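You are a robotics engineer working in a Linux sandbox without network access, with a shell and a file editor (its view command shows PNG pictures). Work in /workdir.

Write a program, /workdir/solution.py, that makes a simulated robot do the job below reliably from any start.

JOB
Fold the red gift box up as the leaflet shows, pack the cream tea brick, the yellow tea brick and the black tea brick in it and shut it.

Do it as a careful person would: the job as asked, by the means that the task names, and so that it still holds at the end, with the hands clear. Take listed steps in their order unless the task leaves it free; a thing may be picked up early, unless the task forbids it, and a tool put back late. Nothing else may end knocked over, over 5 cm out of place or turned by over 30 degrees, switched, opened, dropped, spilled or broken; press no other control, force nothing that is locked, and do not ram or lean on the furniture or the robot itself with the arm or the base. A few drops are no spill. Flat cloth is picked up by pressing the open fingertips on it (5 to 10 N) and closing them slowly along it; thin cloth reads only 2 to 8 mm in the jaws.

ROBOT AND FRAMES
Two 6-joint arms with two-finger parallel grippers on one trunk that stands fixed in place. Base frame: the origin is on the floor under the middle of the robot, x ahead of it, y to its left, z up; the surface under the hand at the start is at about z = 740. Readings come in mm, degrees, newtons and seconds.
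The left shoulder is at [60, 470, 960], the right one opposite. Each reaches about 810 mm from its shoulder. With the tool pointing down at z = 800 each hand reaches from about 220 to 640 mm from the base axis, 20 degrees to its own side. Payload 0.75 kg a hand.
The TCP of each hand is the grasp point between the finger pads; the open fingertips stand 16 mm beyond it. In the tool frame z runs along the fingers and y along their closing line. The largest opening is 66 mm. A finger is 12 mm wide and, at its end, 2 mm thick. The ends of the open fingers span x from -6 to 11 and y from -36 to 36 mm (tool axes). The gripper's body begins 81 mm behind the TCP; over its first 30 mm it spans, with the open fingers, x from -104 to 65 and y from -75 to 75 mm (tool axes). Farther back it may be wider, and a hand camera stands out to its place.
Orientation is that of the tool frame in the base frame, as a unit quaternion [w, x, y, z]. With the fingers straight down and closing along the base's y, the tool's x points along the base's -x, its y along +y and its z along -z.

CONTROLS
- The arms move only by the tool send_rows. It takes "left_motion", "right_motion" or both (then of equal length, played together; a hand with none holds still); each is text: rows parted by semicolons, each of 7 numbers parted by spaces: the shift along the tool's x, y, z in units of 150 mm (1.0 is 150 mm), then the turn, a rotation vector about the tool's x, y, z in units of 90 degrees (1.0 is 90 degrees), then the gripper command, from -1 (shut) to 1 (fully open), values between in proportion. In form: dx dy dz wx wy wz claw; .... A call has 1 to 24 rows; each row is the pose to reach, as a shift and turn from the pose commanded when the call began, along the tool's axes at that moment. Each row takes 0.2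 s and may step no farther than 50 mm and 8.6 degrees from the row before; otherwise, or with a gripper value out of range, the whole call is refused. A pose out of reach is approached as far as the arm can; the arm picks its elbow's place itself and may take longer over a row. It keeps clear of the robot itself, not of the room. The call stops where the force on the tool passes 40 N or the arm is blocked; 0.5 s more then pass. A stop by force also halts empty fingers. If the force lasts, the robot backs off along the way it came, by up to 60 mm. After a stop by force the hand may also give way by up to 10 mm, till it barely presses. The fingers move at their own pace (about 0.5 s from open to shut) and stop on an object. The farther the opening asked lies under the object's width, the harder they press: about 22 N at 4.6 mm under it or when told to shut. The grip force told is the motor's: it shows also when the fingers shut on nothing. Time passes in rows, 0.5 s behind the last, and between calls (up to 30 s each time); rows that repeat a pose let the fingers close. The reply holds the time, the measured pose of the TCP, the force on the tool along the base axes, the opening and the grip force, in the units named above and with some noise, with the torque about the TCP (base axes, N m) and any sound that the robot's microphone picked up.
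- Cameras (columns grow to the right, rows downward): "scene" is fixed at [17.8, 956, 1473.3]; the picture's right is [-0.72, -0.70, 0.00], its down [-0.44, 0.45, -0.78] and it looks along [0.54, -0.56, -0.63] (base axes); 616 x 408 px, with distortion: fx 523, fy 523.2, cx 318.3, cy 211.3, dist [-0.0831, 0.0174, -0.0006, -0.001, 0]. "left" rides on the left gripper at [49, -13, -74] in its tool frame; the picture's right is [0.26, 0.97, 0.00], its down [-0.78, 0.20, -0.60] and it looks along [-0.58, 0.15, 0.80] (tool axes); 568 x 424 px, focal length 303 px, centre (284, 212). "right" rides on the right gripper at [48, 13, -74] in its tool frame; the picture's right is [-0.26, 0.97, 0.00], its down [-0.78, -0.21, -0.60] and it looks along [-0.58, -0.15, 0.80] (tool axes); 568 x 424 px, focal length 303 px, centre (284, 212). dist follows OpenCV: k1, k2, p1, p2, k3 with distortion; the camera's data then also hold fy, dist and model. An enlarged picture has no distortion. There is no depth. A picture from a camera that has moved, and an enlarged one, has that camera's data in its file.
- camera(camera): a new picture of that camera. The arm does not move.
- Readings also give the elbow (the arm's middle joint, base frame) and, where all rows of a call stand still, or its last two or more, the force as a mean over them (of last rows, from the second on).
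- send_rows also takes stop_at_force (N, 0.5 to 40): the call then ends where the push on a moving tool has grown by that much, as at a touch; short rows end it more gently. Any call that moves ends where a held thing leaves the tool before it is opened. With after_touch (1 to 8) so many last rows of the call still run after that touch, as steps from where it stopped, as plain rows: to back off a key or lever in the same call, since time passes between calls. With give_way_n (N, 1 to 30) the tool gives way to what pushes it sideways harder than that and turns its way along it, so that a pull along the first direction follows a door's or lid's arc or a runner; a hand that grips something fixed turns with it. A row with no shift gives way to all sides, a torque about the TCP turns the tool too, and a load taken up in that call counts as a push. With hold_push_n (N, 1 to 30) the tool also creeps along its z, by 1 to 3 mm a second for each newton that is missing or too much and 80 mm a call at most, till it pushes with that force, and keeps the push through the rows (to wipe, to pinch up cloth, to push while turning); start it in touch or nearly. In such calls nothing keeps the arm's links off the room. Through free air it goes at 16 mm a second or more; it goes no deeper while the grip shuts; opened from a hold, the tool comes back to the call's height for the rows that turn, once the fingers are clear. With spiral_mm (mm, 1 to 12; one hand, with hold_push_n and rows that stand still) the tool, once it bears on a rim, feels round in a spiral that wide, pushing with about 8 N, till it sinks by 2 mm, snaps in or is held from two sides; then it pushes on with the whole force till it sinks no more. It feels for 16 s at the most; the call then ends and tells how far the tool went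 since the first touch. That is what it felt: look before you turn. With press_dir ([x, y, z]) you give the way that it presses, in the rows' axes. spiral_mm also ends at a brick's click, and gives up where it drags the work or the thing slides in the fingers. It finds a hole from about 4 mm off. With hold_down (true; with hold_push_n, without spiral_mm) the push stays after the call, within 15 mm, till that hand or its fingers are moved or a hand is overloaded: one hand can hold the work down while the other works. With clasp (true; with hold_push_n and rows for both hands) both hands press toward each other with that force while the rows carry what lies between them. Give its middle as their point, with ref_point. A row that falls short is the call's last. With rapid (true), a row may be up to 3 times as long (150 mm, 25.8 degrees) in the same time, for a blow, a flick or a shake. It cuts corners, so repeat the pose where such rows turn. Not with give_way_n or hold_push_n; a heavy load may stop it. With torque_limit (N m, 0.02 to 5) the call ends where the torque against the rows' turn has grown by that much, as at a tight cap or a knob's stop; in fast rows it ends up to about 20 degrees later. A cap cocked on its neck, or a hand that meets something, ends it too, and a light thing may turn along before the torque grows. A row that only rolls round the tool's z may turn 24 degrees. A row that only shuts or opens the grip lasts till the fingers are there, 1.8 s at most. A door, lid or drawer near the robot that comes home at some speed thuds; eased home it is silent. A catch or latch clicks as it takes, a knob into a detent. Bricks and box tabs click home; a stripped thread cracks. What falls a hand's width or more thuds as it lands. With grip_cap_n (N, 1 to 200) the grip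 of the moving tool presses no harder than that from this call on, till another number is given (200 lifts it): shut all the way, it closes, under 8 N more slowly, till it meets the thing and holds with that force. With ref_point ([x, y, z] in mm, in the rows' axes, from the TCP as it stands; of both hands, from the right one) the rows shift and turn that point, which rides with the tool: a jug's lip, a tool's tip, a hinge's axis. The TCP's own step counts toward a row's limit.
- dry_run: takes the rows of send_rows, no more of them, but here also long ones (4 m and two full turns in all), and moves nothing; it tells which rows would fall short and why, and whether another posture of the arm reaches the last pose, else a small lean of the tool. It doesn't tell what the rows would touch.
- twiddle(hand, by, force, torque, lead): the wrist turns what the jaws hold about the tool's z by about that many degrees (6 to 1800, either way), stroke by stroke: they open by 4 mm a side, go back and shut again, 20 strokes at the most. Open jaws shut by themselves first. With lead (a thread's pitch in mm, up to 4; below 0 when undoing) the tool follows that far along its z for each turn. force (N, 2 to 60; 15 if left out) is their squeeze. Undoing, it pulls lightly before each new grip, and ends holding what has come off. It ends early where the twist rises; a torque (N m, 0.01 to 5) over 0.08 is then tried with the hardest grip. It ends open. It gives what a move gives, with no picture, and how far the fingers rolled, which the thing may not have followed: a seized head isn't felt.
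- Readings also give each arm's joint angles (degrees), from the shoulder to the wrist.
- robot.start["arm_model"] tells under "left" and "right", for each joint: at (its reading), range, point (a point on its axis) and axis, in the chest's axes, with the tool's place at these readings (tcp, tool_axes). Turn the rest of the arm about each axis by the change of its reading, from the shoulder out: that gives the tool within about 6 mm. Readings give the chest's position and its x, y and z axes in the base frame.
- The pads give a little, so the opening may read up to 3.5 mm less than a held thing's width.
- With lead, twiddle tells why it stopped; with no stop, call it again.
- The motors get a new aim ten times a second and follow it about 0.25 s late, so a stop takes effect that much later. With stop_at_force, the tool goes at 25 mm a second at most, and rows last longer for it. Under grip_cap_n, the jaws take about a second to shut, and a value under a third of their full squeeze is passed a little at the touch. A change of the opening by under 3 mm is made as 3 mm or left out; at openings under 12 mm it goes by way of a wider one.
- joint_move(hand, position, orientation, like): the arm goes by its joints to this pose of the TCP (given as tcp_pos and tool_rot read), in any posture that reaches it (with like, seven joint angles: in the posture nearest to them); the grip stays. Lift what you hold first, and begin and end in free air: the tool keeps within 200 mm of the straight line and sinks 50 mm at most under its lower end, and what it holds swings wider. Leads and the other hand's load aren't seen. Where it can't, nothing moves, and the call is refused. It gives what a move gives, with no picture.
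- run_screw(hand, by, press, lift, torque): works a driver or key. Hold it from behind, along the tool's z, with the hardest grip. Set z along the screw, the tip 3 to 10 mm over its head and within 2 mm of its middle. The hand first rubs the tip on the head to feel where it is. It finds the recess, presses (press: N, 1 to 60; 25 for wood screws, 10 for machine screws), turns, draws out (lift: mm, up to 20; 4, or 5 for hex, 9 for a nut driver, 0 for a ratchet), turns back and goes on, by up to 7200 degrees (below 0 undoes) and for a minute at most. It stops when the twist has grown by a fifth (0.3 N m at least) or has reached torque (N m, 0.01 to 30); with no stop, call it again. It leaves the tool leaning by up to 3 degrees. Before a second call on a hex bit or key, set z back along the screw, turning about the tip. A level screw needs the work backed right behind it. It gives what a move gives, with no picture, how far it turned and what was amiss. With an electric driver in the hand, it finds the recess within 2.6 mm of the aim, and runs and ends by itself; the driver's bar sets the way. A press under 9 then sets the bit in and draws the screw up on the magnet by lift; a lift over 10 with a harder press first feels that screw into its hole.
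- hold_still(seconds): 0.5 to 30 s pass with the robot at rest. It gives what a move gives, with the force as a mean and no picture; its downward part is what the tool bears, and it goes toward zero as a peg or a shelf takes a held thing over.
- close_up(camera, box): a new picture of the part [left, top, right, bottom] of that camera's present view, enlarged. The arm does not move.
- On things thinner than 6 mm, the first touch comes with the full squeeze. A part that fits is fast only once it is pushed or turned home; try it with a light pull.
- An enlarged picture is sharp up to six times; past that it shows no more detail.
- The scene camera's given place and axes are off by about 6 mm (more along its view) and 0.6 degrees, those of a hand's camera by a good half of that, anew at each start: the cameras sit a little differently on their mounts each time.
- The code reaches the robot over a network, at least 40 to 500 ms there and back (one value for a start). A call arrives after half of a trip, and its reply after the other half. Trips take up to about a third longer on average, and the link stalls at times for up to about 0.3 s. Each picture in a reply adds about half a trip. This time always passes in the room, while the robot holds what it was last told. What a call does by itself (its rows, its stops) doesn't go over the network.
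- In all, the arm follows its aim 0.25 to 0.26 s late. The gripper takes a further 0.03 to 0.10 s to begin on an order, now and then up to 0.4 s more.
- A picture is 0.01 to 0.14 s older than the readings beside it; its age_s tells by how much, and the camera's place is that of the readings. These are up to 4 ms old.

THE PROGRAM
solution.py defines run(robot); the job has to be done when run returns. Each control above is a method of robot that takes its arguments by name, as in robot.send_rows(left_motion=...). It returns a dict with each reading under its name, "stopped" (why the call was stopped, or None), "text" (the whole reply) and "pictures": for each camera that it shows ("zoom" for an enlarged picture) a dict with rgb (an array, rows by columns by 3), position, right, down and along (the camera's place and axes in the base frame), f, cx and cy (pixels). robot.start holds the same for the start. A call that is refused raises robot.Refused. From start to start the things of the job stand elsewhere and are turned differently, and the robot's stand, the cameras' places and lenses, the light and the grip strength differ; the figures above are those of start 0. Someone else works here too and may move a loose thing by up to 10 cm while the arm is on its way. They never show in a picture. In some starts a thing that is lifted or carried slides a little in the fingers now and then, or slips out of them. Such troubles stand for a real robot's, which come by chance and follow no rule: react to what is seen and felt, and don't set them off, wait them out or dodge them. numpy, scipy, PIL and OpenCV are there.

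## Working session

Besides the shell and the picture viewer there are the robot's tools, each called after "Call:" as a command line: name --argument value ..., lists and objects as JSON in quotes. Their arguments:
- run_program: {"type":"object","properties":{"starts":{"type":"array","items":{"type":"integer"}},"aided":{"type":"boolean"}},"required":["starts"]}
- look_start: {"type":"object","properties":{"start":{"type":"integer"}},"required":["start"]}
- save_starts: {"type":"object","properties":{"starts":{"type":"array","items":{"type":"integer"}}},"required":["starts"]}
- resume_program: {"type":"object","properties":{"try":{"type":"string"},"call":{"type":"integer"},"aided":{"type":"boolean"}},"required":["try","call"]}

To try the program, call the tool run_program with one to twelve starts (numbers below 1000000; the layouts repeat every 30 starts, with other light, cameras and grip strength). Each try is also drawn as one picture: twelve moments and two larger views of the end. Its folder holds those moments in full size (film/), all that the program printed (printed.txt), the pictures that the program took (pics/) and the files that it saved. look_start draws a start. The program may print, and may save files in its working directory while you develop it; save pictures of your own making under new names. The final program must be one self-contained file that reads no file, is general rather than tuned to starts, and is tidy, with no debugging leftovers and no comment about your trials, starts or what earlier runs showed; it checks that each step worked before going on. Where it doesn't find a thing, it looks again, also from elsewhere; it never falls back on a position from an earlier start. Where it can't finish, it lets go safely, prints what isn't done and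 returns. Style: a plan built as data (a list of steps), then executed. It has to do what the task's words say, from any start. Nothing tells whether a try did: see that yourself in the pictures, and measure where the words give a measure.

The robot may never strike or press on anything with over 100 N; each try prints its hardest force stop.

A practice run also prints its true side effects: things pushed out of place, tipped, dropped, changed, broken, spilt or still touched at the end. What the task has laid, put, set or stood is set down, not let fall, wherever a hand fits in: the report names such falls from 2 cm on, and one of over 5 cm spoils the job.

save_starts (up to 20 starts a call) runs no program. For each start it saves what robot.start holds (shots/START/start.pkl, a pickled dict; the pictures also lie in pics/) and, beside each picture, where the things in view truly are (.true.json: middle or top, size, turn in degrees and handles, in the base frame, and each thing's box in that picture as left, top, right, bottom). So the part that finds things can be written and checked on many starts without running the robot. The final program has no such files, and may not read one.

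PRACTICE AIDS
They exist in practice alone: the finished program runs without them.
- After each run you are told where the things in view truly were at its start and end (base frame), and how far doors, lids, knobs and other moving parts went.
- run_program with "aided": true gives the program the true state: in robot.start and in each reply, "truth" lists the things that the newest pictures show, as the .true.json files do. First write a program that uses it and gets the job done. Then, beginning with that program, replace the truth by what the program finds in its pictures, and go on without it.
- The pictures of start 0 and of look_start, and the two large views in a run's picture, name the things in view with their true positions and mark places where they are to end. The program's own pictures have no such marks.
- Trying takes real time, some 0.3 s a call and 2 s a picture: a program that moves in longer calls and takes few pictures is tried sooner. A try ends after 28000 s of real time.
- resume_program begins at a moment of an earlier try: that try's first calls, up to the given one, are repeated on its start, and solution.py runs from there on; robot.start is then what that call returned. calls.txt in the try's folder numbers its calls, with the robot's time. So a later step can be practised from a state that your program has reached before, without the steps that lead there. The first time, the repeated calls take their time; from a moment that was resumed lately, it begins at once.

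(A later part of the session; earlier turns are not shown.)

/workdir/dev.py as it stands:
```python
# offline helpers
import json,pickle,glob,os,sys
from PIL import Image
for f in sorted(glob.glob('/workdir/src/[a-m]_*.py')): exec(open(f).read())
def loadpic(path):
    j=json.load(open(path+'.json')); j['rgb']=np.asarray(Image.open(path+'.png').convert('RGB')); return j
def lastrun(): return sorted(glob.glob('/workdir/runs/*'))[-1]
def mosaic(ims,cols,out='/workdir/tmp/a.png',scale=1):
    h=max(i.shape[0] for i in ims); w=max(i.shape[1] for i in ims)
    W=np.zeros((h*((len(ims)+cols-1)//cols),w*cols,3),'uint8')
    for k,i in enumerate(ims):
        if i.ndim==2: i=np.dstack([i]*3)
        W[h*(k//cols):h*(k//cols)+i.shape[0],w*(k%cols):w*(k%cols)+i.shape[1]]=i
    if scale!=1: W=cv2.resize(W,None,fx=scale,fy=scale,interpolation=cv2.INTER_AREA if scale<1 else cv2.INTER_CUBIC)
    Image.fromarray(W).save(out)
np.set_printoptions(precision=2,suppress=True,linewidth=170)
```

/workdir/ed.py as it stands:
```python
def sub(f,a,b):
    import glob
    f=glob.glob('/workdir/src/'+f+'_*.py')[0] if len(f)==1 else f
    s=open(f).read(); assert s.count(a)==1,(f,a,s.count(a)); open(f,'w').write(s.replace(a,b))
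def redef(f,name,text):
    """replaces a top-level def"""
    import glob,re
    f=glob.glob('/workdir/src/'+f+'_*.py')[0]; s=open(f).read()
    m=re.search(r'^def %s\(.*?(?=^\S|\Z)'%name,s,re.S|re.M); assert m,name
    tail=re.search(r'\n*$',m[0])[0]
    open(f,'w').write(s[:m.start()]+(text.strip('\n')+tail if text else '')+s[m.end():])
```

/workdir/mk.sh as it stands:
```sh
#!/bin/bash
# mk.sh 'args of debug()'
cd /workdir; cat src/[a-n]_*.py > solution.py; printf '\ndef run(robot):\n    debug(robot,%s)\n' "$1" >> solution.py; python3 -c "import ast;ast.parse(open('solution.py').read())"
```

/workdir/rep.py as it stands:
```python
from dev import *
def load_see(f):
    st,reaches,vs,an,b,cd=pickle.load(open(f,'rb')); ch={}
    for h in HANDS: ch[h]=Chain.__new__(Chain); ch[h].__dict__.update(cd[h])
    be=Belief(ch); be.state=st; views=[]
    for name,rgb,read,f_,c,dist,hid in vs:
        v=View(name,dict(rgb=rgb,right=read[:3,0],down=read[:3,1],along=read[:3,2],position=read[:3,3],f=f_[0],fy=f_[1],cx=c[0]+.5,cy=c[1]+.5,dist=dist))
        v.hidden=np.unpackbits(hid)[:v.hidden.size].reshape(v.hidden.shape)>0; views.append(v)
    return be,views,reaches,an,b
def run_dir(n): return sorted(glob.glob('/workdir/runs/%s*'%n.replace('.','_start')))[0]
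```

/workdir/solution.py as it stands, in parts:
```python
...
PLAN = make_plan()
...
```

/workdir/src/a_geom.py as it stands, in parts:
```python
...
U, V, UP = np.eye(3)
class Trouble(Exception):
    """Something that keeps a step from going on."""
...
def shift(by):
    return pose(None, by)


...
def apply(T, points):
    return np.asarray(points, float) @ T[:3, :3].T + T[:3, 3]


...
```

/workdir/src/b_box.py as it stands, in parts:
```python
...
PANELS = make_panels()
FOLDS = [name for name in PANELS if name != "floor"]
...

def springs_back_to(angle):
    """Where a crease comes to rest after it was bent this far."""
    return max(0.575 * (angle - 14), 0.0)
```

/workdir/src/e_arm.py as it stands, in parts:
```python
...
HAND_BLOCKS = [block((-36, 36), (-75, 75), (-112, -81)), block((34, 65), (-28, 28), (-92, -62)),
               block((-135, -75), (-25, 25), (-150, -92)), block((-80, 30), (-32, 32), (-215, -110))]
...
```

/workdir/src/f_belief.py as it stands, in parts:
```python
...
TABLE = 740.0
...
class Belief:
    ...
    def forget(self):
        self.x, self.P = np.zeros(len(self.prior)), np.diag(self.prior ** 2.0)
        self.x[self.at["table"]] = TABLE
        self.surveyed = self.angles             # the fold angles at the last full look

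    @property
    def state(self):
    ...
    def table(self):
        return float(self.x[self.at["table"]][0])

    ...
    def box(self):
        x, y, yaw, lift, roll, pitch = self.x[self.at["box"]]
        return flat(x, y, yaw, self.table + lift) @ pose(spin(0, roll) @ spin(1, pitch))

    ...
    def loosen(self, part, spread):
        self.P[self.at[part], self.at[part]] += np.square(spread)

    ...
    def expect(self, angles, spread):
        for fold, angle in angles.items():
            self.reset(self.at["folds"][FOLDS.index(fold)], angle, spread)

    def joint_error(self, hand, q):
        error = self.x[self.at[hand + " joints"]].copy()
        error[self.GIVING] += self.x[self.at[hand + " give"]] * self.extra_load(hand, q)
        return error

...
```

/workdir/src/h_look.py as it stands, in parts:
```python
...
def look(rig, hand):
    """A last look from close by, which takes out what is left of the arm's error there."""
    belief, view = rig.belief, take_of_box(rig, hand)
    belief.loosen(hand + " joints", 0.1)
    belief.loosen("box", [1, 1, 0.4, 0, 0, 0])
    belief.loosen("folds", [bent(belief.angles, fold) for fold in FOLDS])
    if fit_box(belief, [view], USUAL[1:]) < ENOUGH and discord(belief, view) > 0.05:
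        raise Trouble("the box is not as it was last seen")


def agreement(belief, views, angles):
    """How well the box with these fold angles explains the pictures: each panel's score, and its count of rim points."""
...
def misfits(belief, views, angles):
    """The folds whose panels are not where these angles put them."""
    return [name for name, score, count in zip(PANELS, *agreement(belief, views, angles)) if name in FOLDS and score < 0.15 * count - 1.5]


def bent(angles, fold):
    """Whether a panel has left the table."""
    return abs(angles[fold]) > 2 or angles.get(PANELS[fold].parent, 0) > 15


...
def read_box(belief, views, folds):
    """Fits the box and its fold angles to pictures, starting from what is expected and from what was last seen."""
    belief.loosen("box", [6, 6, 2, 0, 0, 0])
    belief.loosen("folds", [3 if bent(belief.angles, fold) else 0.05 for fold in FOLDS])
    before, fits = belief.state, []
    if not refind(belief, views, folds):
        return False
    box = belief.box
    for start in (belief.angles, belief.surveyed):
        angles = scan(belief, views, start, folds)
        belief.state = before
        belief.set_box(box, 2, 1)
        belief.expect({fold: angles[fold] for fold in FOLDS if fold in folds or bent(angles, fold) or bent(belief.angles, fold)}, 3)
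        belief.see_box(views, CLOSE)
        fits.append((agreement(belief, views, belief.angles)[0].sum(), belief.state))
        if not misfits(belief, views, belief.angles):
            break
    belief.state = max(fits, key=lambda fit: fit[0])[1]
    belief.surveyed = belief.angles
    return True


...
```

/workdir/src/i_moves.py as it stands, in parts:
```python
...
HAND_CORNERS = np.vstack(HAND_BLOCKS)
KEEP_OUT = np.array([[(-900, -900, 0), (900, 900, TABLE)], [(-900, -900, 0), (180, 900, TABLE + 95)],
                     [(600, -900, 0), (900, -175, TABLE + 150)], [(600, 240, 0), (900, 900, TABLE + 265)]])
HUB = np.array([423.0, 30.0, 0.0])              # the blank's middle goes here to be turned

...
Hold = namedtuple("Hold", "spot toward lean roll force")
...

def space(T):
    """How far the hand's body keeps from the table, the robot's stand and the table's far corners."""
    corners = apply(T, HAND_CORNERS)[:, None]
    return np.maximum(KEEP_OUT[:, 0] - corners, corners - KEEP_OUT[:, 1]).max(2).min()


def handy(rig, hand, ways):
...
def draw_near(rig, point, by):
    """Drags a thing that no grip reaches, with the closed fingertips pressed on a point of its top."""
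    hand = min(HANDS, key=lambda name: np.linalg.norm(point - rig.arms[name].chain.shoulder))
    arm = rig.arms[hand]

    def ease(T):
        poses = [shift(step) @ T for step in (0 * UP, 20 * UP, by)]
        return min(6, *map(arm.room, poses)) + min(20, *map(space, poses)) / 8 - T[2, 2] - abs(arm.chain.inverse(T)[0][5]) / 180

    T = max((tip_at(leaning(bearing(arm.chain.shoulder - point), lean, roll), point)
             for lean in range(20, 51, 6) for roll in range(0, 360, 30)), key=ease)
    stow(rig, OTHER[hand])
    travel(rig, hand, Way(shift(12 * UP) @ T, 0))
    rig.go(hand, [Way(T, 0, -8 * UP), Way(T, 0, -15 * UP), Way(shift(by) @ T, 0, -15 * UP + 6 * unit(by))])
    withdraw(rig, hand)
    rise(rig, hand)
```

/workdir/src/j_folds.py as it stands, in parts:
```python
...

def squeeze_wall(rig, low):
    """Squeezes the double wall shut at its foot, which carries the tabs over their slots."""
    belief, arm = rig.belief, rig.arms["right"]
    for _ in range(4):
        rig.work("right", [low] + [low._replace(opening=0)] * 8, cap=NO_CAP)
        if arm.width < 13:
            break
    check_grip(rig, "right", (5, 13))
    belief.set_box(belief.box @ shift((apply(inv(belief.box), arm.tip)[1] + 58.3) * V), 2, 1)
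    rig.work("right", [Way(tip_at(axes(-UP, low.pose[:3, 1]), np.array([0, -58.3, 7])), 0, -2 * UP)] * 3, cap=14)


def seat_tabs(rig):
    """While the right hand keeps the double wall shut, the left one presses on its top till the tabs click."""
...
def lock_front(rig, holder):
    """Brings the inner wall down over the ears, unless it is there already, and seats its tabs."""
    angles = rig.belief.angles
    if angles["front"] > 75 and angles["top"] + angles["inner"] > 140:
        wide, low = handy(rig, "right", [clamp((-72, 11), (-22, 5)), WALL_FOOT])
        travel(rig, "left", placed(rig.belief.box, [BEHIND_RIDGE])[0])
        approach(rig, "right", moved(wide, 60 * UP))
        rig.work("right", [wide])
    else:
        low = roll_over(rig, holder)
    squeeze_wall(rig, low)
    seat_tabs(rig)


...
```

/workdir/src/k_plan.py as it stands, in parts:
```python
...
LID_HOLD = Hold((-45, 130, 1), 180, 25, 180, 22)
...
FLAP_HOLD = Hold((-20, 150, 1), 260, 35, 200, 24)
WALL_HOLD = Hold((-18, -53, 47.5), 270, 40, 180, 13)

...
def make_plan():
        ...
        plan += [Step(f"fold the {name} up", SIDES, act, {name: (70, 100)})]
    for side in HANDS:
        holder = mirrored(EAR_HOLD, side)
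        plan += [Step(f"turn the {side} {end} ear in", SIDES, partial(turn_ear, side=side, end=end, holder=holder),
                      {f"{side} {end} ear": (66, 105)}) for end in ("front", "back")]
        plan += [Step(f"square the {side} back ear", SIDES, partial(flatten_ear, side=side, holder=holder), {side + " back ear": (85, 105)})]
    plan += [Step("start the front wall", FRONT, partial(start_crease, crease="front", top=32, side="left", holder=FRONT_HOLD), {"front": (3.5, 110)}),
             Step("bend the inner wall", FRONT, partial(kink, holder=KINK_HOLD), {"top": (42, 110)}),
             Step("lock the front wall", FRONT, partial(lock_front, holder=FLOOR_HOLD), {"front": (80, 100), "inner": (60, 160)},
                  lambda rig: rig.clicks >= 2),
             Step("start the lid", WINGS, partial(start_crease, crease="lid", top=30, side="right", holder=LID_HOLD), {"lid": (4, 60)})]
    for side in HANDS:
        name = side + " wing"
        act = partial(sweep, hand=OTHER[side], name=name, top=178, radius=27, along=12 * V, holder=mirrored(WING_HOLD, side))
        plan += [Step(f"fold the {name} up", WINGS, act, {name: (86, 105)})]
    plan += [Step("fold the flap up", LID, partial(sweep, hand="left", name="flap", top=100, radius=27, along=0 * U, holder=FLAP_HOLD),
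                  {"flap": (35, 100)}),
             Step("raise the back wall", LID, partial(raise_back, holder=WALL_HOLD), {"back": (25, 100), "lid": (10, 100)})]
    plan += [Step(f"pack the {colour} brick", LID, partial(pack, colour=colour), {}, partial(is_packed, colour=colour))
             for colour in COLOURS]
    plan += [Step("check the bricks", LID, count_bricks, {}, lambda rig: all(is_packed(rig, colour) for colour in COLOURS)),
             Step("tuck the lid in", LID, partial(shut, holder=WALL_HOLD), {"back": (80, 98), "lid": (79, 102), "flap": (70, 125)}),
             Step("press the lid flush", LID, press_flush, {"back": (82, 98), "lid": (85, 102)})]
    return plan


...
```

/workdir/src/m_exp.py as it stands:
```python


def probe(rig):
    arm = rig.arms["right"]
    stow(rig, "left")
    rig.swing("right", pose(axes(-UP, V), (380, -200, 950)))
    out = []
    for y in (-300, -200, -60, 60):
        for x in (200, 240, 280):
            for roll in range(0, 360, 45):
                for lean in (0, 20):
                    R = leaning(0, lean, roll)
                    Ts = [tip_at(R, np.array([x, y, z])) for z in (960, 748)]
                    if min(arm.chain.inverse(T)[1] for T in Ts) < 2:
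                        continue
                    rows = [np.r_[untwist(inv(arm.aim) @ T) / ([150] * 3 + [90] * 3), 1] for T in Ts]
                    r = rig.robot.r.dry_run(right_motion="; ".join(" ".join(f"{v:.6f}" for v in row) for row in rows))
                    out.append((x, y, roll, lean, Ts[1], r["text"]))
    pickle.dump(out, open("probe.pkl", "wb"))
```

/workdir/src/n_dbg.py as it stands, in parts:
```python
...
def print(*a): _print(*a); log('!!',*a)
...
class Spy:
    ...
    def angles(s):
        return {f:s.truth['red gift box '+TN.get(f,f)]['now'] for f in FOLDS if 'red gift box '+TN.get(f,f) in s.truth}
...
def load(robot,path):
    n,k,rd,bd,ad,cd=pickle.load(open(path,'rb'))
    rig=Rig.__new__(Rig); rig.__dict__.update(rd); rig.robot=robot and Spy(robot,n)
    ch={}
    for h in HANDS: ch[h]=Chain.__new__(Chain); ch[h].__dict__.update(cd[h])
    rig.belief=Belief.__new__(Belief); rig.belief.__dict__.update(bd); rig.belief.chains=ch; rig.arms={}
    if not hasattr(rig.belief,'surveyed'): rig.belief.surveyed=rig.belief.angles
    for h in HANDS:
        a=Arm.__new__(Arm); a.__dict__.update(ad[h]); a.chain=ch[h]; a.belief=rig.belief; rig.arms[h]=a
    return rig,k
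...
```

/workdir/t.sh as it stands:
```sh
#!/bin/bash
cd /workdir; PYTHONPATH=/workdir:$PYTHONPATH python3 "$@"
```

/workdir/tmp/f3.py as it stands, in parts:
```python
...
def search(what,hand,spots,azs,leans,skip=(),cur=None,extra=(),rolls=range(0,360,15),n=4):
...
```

Call:
resume_program --try "081_start16" --call 28

```text
start 16: the program ran to its end; ended at 87 s after 152 calls; force stops 0; side effects: none; picture: runs/082_start16/film.png
truly, at the start (base frame, mm): red gift box middle [312.0, 222.0, 741.0], turned -167.0 degrees; tea brick middle [357.0, -197.0, 749.0], turned -175.0 degrees; red gift box inside top [312.0, 221.0, 743.0], turned -167.0 degrees; tea brick middle [226.0, -208.0, 749.0], turned -130.0 degrees; tea brick middle [450.0, -139.0, 749.0], turned -119.0 degrees; red gift box back wall middle [330.0, 140.0, 741.0], turned to -0.0 degrees (shut 90.0, open 0.0); red gift box lid middle [348.0, 63.0, 741.0], turned to -0.0 degrees (shut 90.0, open 0.0); red gift box right back ear middle [209.0, 114.0, 741.0], turned to 0.0 degrees (shut 90.0, open 0.0); red gift box left back ear middle [451.0, 168.0, 741.0], turned to 0.0 degrees (shut 90.0, open 0.0); red gift box right lid wing middle [237.0, 35.0, 741.0], turned to 0.0 degrees (shut 90.0, open 0.0); red gift box left lid wing middle [459.0, 85.0, 741.0], turned to 0.0 degrees (shut 90.0, open 0.0); red gift box lid flap middle [364.0, -10.0, 741.0], turned to 0.0 degrees (shut 90.0, open 0.0); red gift box right side middle [191.0, 195.0, 741.0], turned to 0.0 degrees (shut 90.0, open 0.0); red gift box left side middle [433.0, 250.0, 741.0], turned to 0.0 degrees (shut 90.0, open 0.0); red gift box front wall middle [293.0, 305.0, 741.0], turned to -0.0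 degrees (shut 90.0, open 0.0); red gift box wall top middle [287.0, 330.0, 741.0], turned to -0.0 degrees (shut 90.0, open 0.0)
truly, at the end (base frame, mm): red gift box middle [312.0, 222.0, 741.0], turned -167.0 degrees; tea brick middle [357.0, -197.0, 749.0], turned -175.0 degrees; red gift box inside top [312.0, 221.0, 743.0], turned -167.0 degrees; tea brick middle [226.0, -208.0, 749.0], turned -130.0 degrees; tea brick middle [450.0, -139.0, 749.0], turned -119.0 degrees; red gift box lid flap middle [364.0, -10.0, 741.0], turned to 0.0 degrees (shut 90.0, open 0.0); red gift box inner wall middle [282.0, 355.0, 741.0], turned to -0.0 degrees (shut 90.0, open 0.0); red gift box wall top middle [287.0, 330.0, 741.0], turned to -0.0 degrees (shut 90.0, open 0.0); red gift box left front ear middle [414.0, 334.0, 741.0], turned to -0.0 degrees (shut 90.0, open 0.0); red gift box front wall middle [293.0, 305.0, 741.0], turned to -0.0 degrees (shut 90.0, open 0.0); red gift box left side middle [433.0, 250.0, 741.0], turned to 0.0 degrees (shut 90.0, open 0.0); red gift box lid middle [348.0, 63.0, 741.0], turned to -0.0 degrees (shut 90.0, open 0.0); red gift box right lid wing middle [237.0, 35.0, 741.0], turned to 0.0 degrees (shut 90.0, open 0.0); samples carton middle [705.0, -260.0, 815.0], turned -87.0 degrees; red gift box left lid wing middle [459.0, 85.0, 741.0], turned to 0.0 degrees (shut 90.0, open 0.0); red gift box right side middle [191.0, 195.0, 741.0], turned to 0.0 degrees (shut 90.0, open 0.0)
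truly, parts that move: red gift box back wall turns from 90 (shut) to 0 (open) degrees: -0 at the start, -0 to -0 on the way, -0 at the end; red gift box lid turns from 90 (shut) to 0 (open) degrees: -0 at the start, -0 to -0 on the way, -0 at the end; red gift box right back ear turns from 90 (shut) to 0 (open) degrees: 0 at the start, 0 to 0 on the way, 0 at the end; red gift box left back ear turns from 90 (shut) to 0 (open) degrees: 0 at the start, 0 to 0 on the way, 0 at the end; red gift box right lid wing turns from 90 (shut) to 0 (open) degrees: 0 at the start, 0 to 0 on the way, 0 at the end; red gift box left lid wing turns from 90 (shut) to 0 (open) degrees: 0 at the start, 0 to 0 on the way, 0 at the end; red gift box lid flap turns from 90 (shut) to 0 (open) degrees: 0 at the start, 0 to 0 on the way, 0 at the end; red gift box right side turns from 90 (shut) to 0 (open) degrees: 0 at the start, 0 to 0 on the way, 0 at the end
```

```bash
cd /workdir && cat runs/082_start16/log.txt | cut -c1-300 | head; cat > tmp/pr.py <<'E'
from dev import *
out=pickle.load(open('/workdir/runs/082_start16/probe.pkl','rb'))
print(len(out)); print(out[0][-1][:600]); print(out[5][-1][:600]); print(out[-1][-1][:300])
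E
./t.sh tmp/pr.py
```

```text
150
right hand would fall short: row 2 (row 2: the arm would meet the robot's body; short by 88.0 mm and 0.0 degrees; no clear posture reaches the last pose from here)
every row is in reach
right hand would fall short: row 1, 2 (row 1: joint 6 at its end (1 is at the shoulder); short by 56.0 mm and 26.0 degrees; no clear posture reaches the last pose from here; it does with the tool turned by [11.0, 11.0, 0.0] degrees about the base axes)
```

```bash
cd /workdir && cat > tmp/pr.py <<'E'
from dev import *
out=pickle.load(open('/workdir/runs/082_start16/probe.pkl','rb'))
for x,y,roll,lean,T,t in out:
    m=re.search(r"row 2 \(row 2: the arm would meet the robot's body; short by ([\d.]+)",t)
    if m or 'every' in t:
        s=float(m[1]) if m else 0; S=shift(s*UP)@T; c=apply(S,HAND_CORNERS)
        if m or space(T)<30: print(x,y,roll,lean,'short',s,'space there %.0f'%space(S),'at goal %.0f'%space(T),[apply(S,b)[np.argmin(apply(S,b)[:,0]+.3*apply(S,b)[:,2])][[0,2]].round() for b in HAND_BLOCKS[:3]])
E
./t.sh tmp/pr.py | sed 's/array//g' | head -70
```

```text
200 -300 0 0 short 88.0 space there 79 at goal -8 [([125., 933.]), ([172., 914.]), ([175., 944.])]
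200 -300 0 20 short 76.0 space there 72 at goal 20 [([163., 941.]), ([200., 907.]), ([213., 934.])]
200 -300 45 0 short 92.0 space there 83 at goal -9 [([124., 937.]), ([137., 918.]), ([238., 948.])]
200 -300 45 20 short 82.0 space there 69 at goal 8 [([162., 947.]), ([167., 925.]), ([272., 919.])]
200 -300 90 0 short 29.0 space there 20 at goal -9 [([167., 874.]), ([138., 855.]), ([278., 885.])]
200 -300 90 20 short 0 space there 7 at goal 7 [([202., 850.]), ([169., 842.]), ([310., 823.])]
200 -300 135 0 short 92.0 space there 83 at goal -9 [([124., 937.]), ([137., 918.]), ([238., 948.])]
200 -300 135 20 short 82.0 space there 69 at goal 8 [([162., 947.]), ([167., 925.]), ([272., 919.])]
200 -300 180 0 short 88.0 space there 79 at goal -8 [([125., 933.]), ([172., 914.]), ([175., 944.])]
200 -300 180 20 short 76.0 space there 72 at goal 20 [([163., 941.]), ([200., 907.]), ([213., 934.])]
200 -300 225 0 short 89.0 space there 80 at goal 10 [([119., 934.]), ([202., 915.]), ([ 85., 945.])]
200 -300 225 20 short 79.0 space there 65 at goal 25 [([157., 946.]), ([229., 900.]), ([128., 968.])]
200 -300 270 0 short 38.0 space there 48 at goal 10 [([161., 883.]), ([231., 864.]), ([ 62., 894.])]
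200 -300 270 20 short 0 space there 18 at goal 18 [([196., 853.]), ([256., 811.]), ([107., 897.])]
200 -300 315 20 short 79.0 space there 65 at goal 25 [([157., 946.]), ([229., 900.]), ([128., 968.])]
240 -300 0 0 short 0 space there 10 at goal 10 [([165., 845.]), ([212., 826.]), ([215., 856.])]
240 -300 0 20 short 0 space there 30 at goal 30 [([203., 865.]), ([240., 831.]), ([253., 858.])]
240 -300 45 0 short 0 space there -3 at goal -3 [([164., 845.]), ([177., 826.]), ([278., 856.])]
240 -300 45 20 short 0 space there 27 at goal 27 [([202., 865.]), ([207., 843.]), ([312., 837.])]
240 -300 90 0 short 0 space there -2 at goal -2 [([207., 845.]), ([178., 826.]), ([318., 856.])]
240 -300 90 20 short 0 space there 29 at goal 29 [([242., 850.]), ([209., 842.]), ([350., 823.])]
240 -300 135 0 short 0 space there -3 at goal -3 [([164., 845.]), ([177., 826.]), ([278., 856.])]
240 -300 135 20 short 0 space there 27 at goal 27 [([202., 865.]), ([207., 843.]), ([312., 837.])]
240 -300 180 0 short 0 space there 10 at goal 10 [([165., 845.]), ([212., 826.]), ([215., 856.])]
240 -300 180 20 short 0 space there 30 at goal 30 [([203., 865.]), ([240., 831.]), ([253., 858.])]
240 -300 225 0 short 23.0 space there 33 at goal 10 [([159., 868.]), ([242., 849.]), ([125., 879.])]
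240 -300 270 0 short 0 space there 21 at goal 21 [([201., 845.]), ([271., 826.]), ([102., 856.])]
280 -300 0 0 short 0 space there 25 at goal 25 [([205., 845.]), ([252., 826.]), ([255., 856.])]
280 -300 45 0 short 0 space there 24 at goal 24 [([204., 845.]), ([217., 826.]), ([318., 856.])]
280 -300 135 0 short 0 space there 24 at goal 24 [([204., 845.]), ([217., 826.]), ([318., 856.])]
280 -300 180 0 short 0 space there 25 at goal 25 [([205., 845.]), ([252., 826.]), ([255., 856.])]
280 -300 225 0 short 0 space there 19 at goal 19 [([199., 845.]), ([282., 826.]), ([165., 856.])]
280 -300 270 0 short 0 space there 21 at goal 21 [([241., 845.]), ([311., 826.]), ([142., 856.])]
280 -300 315 0 short 0 space there 19 at goal 19 [([199., 845.]), ([282., 826.]), ([165., 856.])]
200 -200 0 0 short 88.0 space there 79 at goal -8 [([125., 933.]), ([172., 914.]), ([175., 944.])]
200 -200 0 20 short 76.0 space there 72 at goal 20 [([163., 941.]), ([200., 907.]), ([213., 934.])]
200 -200 45 0 short 92.0 space there 83 at goal -9 [([124., 937.]), ([137., 918.]), ([238., 948.])]
200 -200 45 20 short 82.0 space there 69 at goal 8 [([162., 947.]), ([167., 925.]), ([272., 919.])]
200 -200 90 0 short 30.0 space there 21 at goal -9 [([167., 875.]), ([138., 856.]), ([278., 886.])]
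200 -200 90 20 short 0 space there 7 at goal 7 [([202., 850.]), ([169., 842.]), ([310., 823.])]
200 -200 135 0 short 92.0 space there 83 at goal -9 [([124., 937.]), ([137., 918.]), ([238., 948.])]
200 -200 135 20 short 82.0 space there 69 at goal 8 [([162., 947.]), ([167., 925.]), ([272., 919.])]
200 -200 180 0 short 88.0 space there 79 at goal -8 [([125., 933.]), ([172., 914.]), ([175., 944.])]
200 -200 180 20 short 76.0 space there 72 at goal 20 [([163., 941.]), ([200., 907.]), ([213., 934.])]
200 -200 225 0 short 89.0 space there 80 at goal 10 [([119., 934.]), ([202., 915.]), ([ 85., 945.])]
200 -200 225 20 short 79.0 space there 65 at goal 25 [([157., 946.]), ([229., 900.]), ([128., 968.])]
200 -200 270 0 short 38.0 space there 48 at goal 10 [([161., 883.]), ([231., 864.]), ([ 62., 894.])]
200 -200 270 20 short 0 space there 18 at goal 18 [([196., 853.]), ([256., 811.]), ([107., 897.])]
240 -200 0 0 short 0 space there 10 at goal 10 [([165., 845.]), ([212., 826.]), ([215., 856.])]
240 -200 0 20 short 0 space there 30 at goal 30 [([203., 865.]), ([240., 831.]), ([253., 858.])]
240 -200 45 0 short 0 space there -3 at goal -3 [([164., 845.]), ([177., 826.]), ([278., 856.])]
240 -200 45 20 short 0 space there 27 at goal 27 [([202., 865.]), ([207., 843.]), ([312., 837.])]
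240 -200 90 0 short 0 space there -2 at goal -2 [([207., 845.]), ([178., 826.]), ([318., 856.])]
240 -200 90 20 short 0 space there 29 at goal 29 [([242., 850.]), ([209., 842.]), ([350., 823.])]
240 -200 135 0 short 0 space there -3 at goal -3 [([164., 845.]), ([177., 826.]), ([278., 856.])]
240 -200 135 20 short 0 space there 27 at goal 27 [([202., 865.]), ([207., 843.]), ([312., 837.])]
240 -200 180 0 short 0 space there 10 at goal 10 [([165., 845.]), ([212., 826.]), ([215., 856.])]
240 -200 180 20 short 0 space there 30 at goal 30 [([203., 865.]), ([240., 831.]), ([253., 858.])]
240 -200 225 0 short 23.0 space there 33 at goal 10 [([159., 868.]), ([242., 849.]), ([125., 879.])]
240 -200 270 0 short 0 space there 21 at goal 21 [([201., 845.]), ([271., 826.]), ([102., 856.])]
280 -200 0 0 short 0 space there 25 at goal 25 [([205., 845.]), ([252., 826.]), ([255., 856.])]
280 -200 45 0 short 0 space there 24 at goal 24 [([204., 845.]), ([217., 826.]), ([318., 856.])]
280 -200 135 0 short 0 space there 24 at goal 24 [([204., 845.]), ([217., 826.]), ([318., 856.])]
280 -200 180 0 short 0 space there 25 at goal 25 [([205., 845.]), ([252., 826.]), ([255., 856.])]
280 -200 225 0 short 0 space there 19 at goal 19 [([199., 845.]), ([282., 826.]), ([165., 856.])]
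280 -200 270 0 short 0 space there 21 at goal 21 [([241., 845.]), ([311., 826.]), ([142., 856.])]
200 -60 0 0 short 88.0 space there 79 at goal -8 [([125., 933.]), ([172., 914.]), ([175., 944.])]
200 -60 0 20 short 76.0 space there 72 at goal 20 [([163., 941.]), ([200., 907.]), ([213., 934.])]
200 -60 45 0 short 92.0 space there 83 at goal -9 [([124., 937.]), ([137., 918.]), ([238., 948.])]
200 -60 45 20 short 82.0 space there 69 at goal 8 [([162., 947.]), ([167., 925.]), ([272., 919.])]
```

```bash
cd /workdir && rm src/m_exp.py && cat > tmp/e3.py <<'E'
from ed import *
sub('i','''HUB = np''','''TRUNK = np.array([[(-900, -900, 0), (175, 900, TABLE + 195)]])      # the robot keeps the hand's rail and camera out of it
HUB = np''')
redef('i','space','''def space(T):
    """How far the hand's body keeps from the table, the robot itself and the table's far corners."""
    corners = apply(T, HAND_CORNERS)[:, None]
    return min(np.maximum(boxes[:, 0] - points, points - boxes[:, 1]).max(2).min()
               for points, boxes in ((corners, KEEP_OUT), (corners[:16], TRUNK)))
''')
sub('i','for lean in range(20, 51, 6)','for lean in range(-28, 51, 6)')
sub('f','''        self.surveyed = self.angles             # the fold angles at the last full look
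''','''        self.surveyed = self.angles             # the fold angles at the last full look
        self.free = list(FOLDS)                 # the folds that can still move
''')
sub('f','''    def joint_error(''','''    def lock(self, angles):
        self.expect(angles, 0)
        self.surveyed = {**self.surveyed, **angles}
        self.free = [fold for fold in self.free if fold not in angles]

    def loosen_folds(self, spread):
        """Panels that have left the table may have moved by this many degrees."""
        self.loosen("folds", [(spread if bent(self.angles, fold) else 0.05) * (fold in self.free) for fold in FOLDS])

    def joint_error(''')
bent='''def bent(angles, fold):
    """Whether a panel has left the table."""
    return abs(angles[fold]) > 2 or angles.get(PANELS[fold].parent, 0) > 15
'''
redef('h','bent','')
sub('b','def springs_back_to(',bent+'\n\ndef springs_back_to(')
sub('h','''    belief.loosen("folds", [bent(belief.angles, fold) for fold in FOLDS])
''','''    belief.loosen_folds(1)
''')
sub('h','''    belief.loosen("folds", [3 if bent(belief.angles, fold) else 0.05 for fold in FOLDS])
    before, fits = belief.state, []
''','''    belief.loosen_folds(3)
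    before, fits, folds = belief.state, [], [fold for fold in folds if fold in belief.free]
''')
sub('h','if name in FOLDS and score < 0.15 * count - 1.5]','if name in belief.free and score < 0.15 * count - 1.5]')
sub('h','{fold: angles[fold] for fold in FOLDS if fold in folds or','{fold: angles[fold] for fold in belief.free if fold in folds or')
sub('j','''    angles = rig.belief.angles
    if angles["front"] > 75 and angles["top"] + angles["inner"] > 140:
''','''    if rig.belief.angles["front"] > 75:
''')
sub('j','''    squeeze_wall(rig, low)
    seat_tabs(rig)
''','''    squeeze_wall(rig, low)
    seat_tabs(rig)
    if rig.clicks < 2:
        raise Trouble("the tabs have not clicked")
    rig.belief.lock({"top": 89, "inner": 91, "left front ear": 89.5, "right front ear": 89.5})
''')
sub('k','''{"front": (80, 100), "inner": (60, 160)},
                  lambda rig: rig.clicks >= 2),''','''{"front": (80, 100), "top": (80, 100), "inner": (80, 100)},
                  lambda rig: "inner" not in rig.belief.free),''')
sub('k','crease="lid", top=30, side="right", holder=LID_HOLD), {"lid": (4, 60)}','crease="lid", top=33, side="right", holder=LID_HOLD), {"lid": (3.5, 60)}')
sub('k','WALL_HOLD = Hold((-18, -53, 47.5), 270, 40, 180, 13)','WALL_HOLD = Hold((-18, -56, 48.5), 270, 40, 180, 20)')
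sub('k','"flap": (70, 125)','"flap": (50, 125)')
sub('n',"    if not hasattr(rig.belief,'surveyed'): rig.belief.surveyed=rig.belief.angles\n","""    if not hasattr(rig.belief,'free'):
        rig.belief.free=list(FOLDS)
        if k>17: rig.belief.lock({"top": 89, "inner": 91, "left front ear": 89.5, "right front ear": 89.5}); rig.belief.expect({"front":89.5},1)
""")
E
./t.sh tmp/e3.py; cat tmp/h3.py; grep -n "bent(" src/*.py | cut -c1-140
```

```text
# replays surveys: h3.py glob
from rep import *
import time
sh=lambda f:''.join(w[0] for w in f.split()) if ' ' in f else f
for f in sorted(sum((glob.glob('/workdir/runs/%s.pkl'%g) for g in sys.argv[1:]),[])):
    be,views,(folds,sv),an,b=load_see(f); be.surveyed=sv; t=time.time()
    if os.environ.get('FIX'):
        for k in ('front',): be.expect({k:an[k]},1); sv[k]=an[k]
    ok=read_box(be,views,folds)
    print(f[14:-4],ok,'%.0fs'%(time.time()-t),' '.join('%s=%.0f(%.0f)'%(sh(k),a,be.angles[k]) for k,a in an.items() if abs(a-be.angles[k])>2),[sh(k) for k in misfits(be,views,be.angles)])
src/b_box.py:83:def bent(angles, fold):
src/f_belief.py:95:        self.loosen("folds", [(spread if bent(self.angles, fold) else 0.05) * (fold in self.free) for fold in FOLDS])
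src/h_look.py:218:        belief.expect({fold: angles[fold] for fold in belief.free if fold in folds or bent(angles, fold) or bent(belief.an
```

```bash
cd /workdir && cat > tmp/h4.py <<'E'
from rep import *
sh=lambda f:''.join(w[0] for w in f.split()) if ' ' in f else f
for f in sorted(sum((glob.glob('/workdir/runs/%s.pkl'%g) for g in sys.argv[1:]),[])):
    out=[]
    for lock in (0,1):
        be,views,(folds,sv),an,b=load_see(f); be.surveyed=sv
        if an['inner']<80 or an['back']>80: break
        if lock: be.lock({"top": 89, "inner": 91, "left front ear": 89.5, "right front ear": 89.5})
        ok=read_box(be,views,folds); sc,cn=agreement(be,views,be.angles)
        out.append('%s %s %.0f/%d '%(ok,(be.box[:3,3]+[0,0,1]-b['centre']).round(1),sc.sum(),cn.sum())+' '.join('%s=%.0f(%.0f)'%(sh(k),a,be.angles[k]) for k,a in an.items() if abs(a-be.angles[k])>2 and (lock or k=='front')))
    if out: print(f[18:-4],' || '.join(out))
E
./t.sh tmp/h4.py '081_start12/sur_0[5-9]*' '081_start19/sur_0[5-9]*' '081_start7/sur_0[5-9]*'
```

```text
start12/sur_0577 True [ 2.2 -4.5 -1.4] 541/1126  || True [ 2.2 -4.2 -1.4] 531/1110 
start12/sur_0587 True [ 2.4 -4.5 -1.4] 583/1181  || True [ 2.5 -4.5 -1.4] 576/1168 
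start12/sur_0607 True [ 2.  -4.7 -2.4] 562/1162  || True [ 2.1 -4.7 -2.4] 558/1151 
start12/sur_0673 True [ 1.3 -4.2 -1.3] 564/1128  || True [ 1.4 -4.  -1.3] 553/1108 
start12/sur_0683 True [ 1.4 -4.3 -1.3] 587/1176  || True [ 1.6 -4.2 -1.3] 575/1157 
start12/sur_0749 True [ 2.  -4.2 -2.3] 556/1125  || True [ 2.  -3.9 -2.3] 544/1111 
start19/sur_0535 True [-10.4   0.6   2.2] 554/1172  || True [-10.5   0.6   2.2] 530/1131 top=87(89)
start19/sur_0557 True [-10.3   0.7   1.2] 655/1383  || True [-10.2   0.7   1.2] 515/1112 top=87(89)
start19/sur_0583 True [-11.8   0.7   1.2] 731/1530 front=89(92) || True [-11.9   0.7   1.2] 580/1254 top=87(89)
start19/sur_0614 True [-11.7   0.2   1.4] 821/1695 front=89(92) || True [-11.6   0.3   1.4] 644/1386 top=87(89)
start19/sur_0644 True [-11.9   1.3   1.5] 838/1717 front=89(92) || True [-11.8   1.5   1.4] 687/1440 top=87(89)
start19/sur_0665 True [-9.1 -0.2  2.5] 595/1303  || True [-9.3  0.3  2.5] 564/1240 top=87(89)
start19/sur_0694 True [-9.5  0.1  1.5] 567/1233 front=89(91) || True [-9.4  0.1  1.5] 549/1198 top=87(89)
start19/sur_0720 True [-8.6  0.8  2.6] 456/1044  || True [-8.6  0.7  2.6] 454/1035 
start19/sur_0731 True [-8.4 -0.7  2.6] 510/1128  || True [-8.3 -0.5  2.6] 504/1119 
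start19/sur_0752 True [-8.3 -0.8  2.6] 589/1296  || True [-8.5 -0.2  2.6] 580/1268 
start19/sur_0778 True [-9.   0.3  1.6] 588/1343  || True [-9.1  0.5  1.6] 585/1318 
start7/sur_0556 True [ 2.7 -4.7 -0.8] 498/1134  || True [ 2.7 -4.7 -0.8] 462/1078 
start7/sur_0578 True [ 2.8 -5.8 -0.8] 623/1361  || True [ 2.9 -5.8 -0.8] 494/1110 
start7/sur_0605 True [ 1.2 -5.2 -0.8] 720/1511 front=89(91) || True [ 1.2 -5.2 -0.8] 552/1205 rbe=101(103)
start7/sur_0635 True [ 1.5 -5.3 -0.7] 750/1668 front=89(92) || True [ 1.5 -5.3 -0.7] 583/1364 
start7/sur_0665 True [ 0.8 -5.4 -0.7] 760/1681 front=89(93) || True [ 0.8 -5.2 -0.7] 612/1413 front=89(92)
start7/sur_0686 True [ 2.2 -5.3 -0.6] 531/1255  || True [ 1.8 -5.  -0.7] 501/1189 rw=96(93)
start7/sur_0715 True [ 1.7 -5.5 -0.7] 464/1180  || True [ 1.7 -5.4 -0.7] 442/1147 rw=96(94)
start7/sur_0741 True [ 2.6 -4.8 -0.6] 540/1424  || True [ 2.6 -4.4 -0.6] 507/1370 top=92(89) inner=88(91) rw=96(93)
```

```bash
cd /workdir && ls src && ./mk.sh 'tries=3' && python3 -c "
exec(open('/workdir/solution.py').read()); print(len(PLAN))" | head -1; mkdir -p snap/083 && cp src/* snap/083/
```

```text
a_geom.py
b_box.py
c_view.py
d_fit.py
e_arm.py
f_belief.py
g_rig.py
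h_look.py
i_moves.py
j_folds.py
k_plan.py
n_dbg.py
29
```

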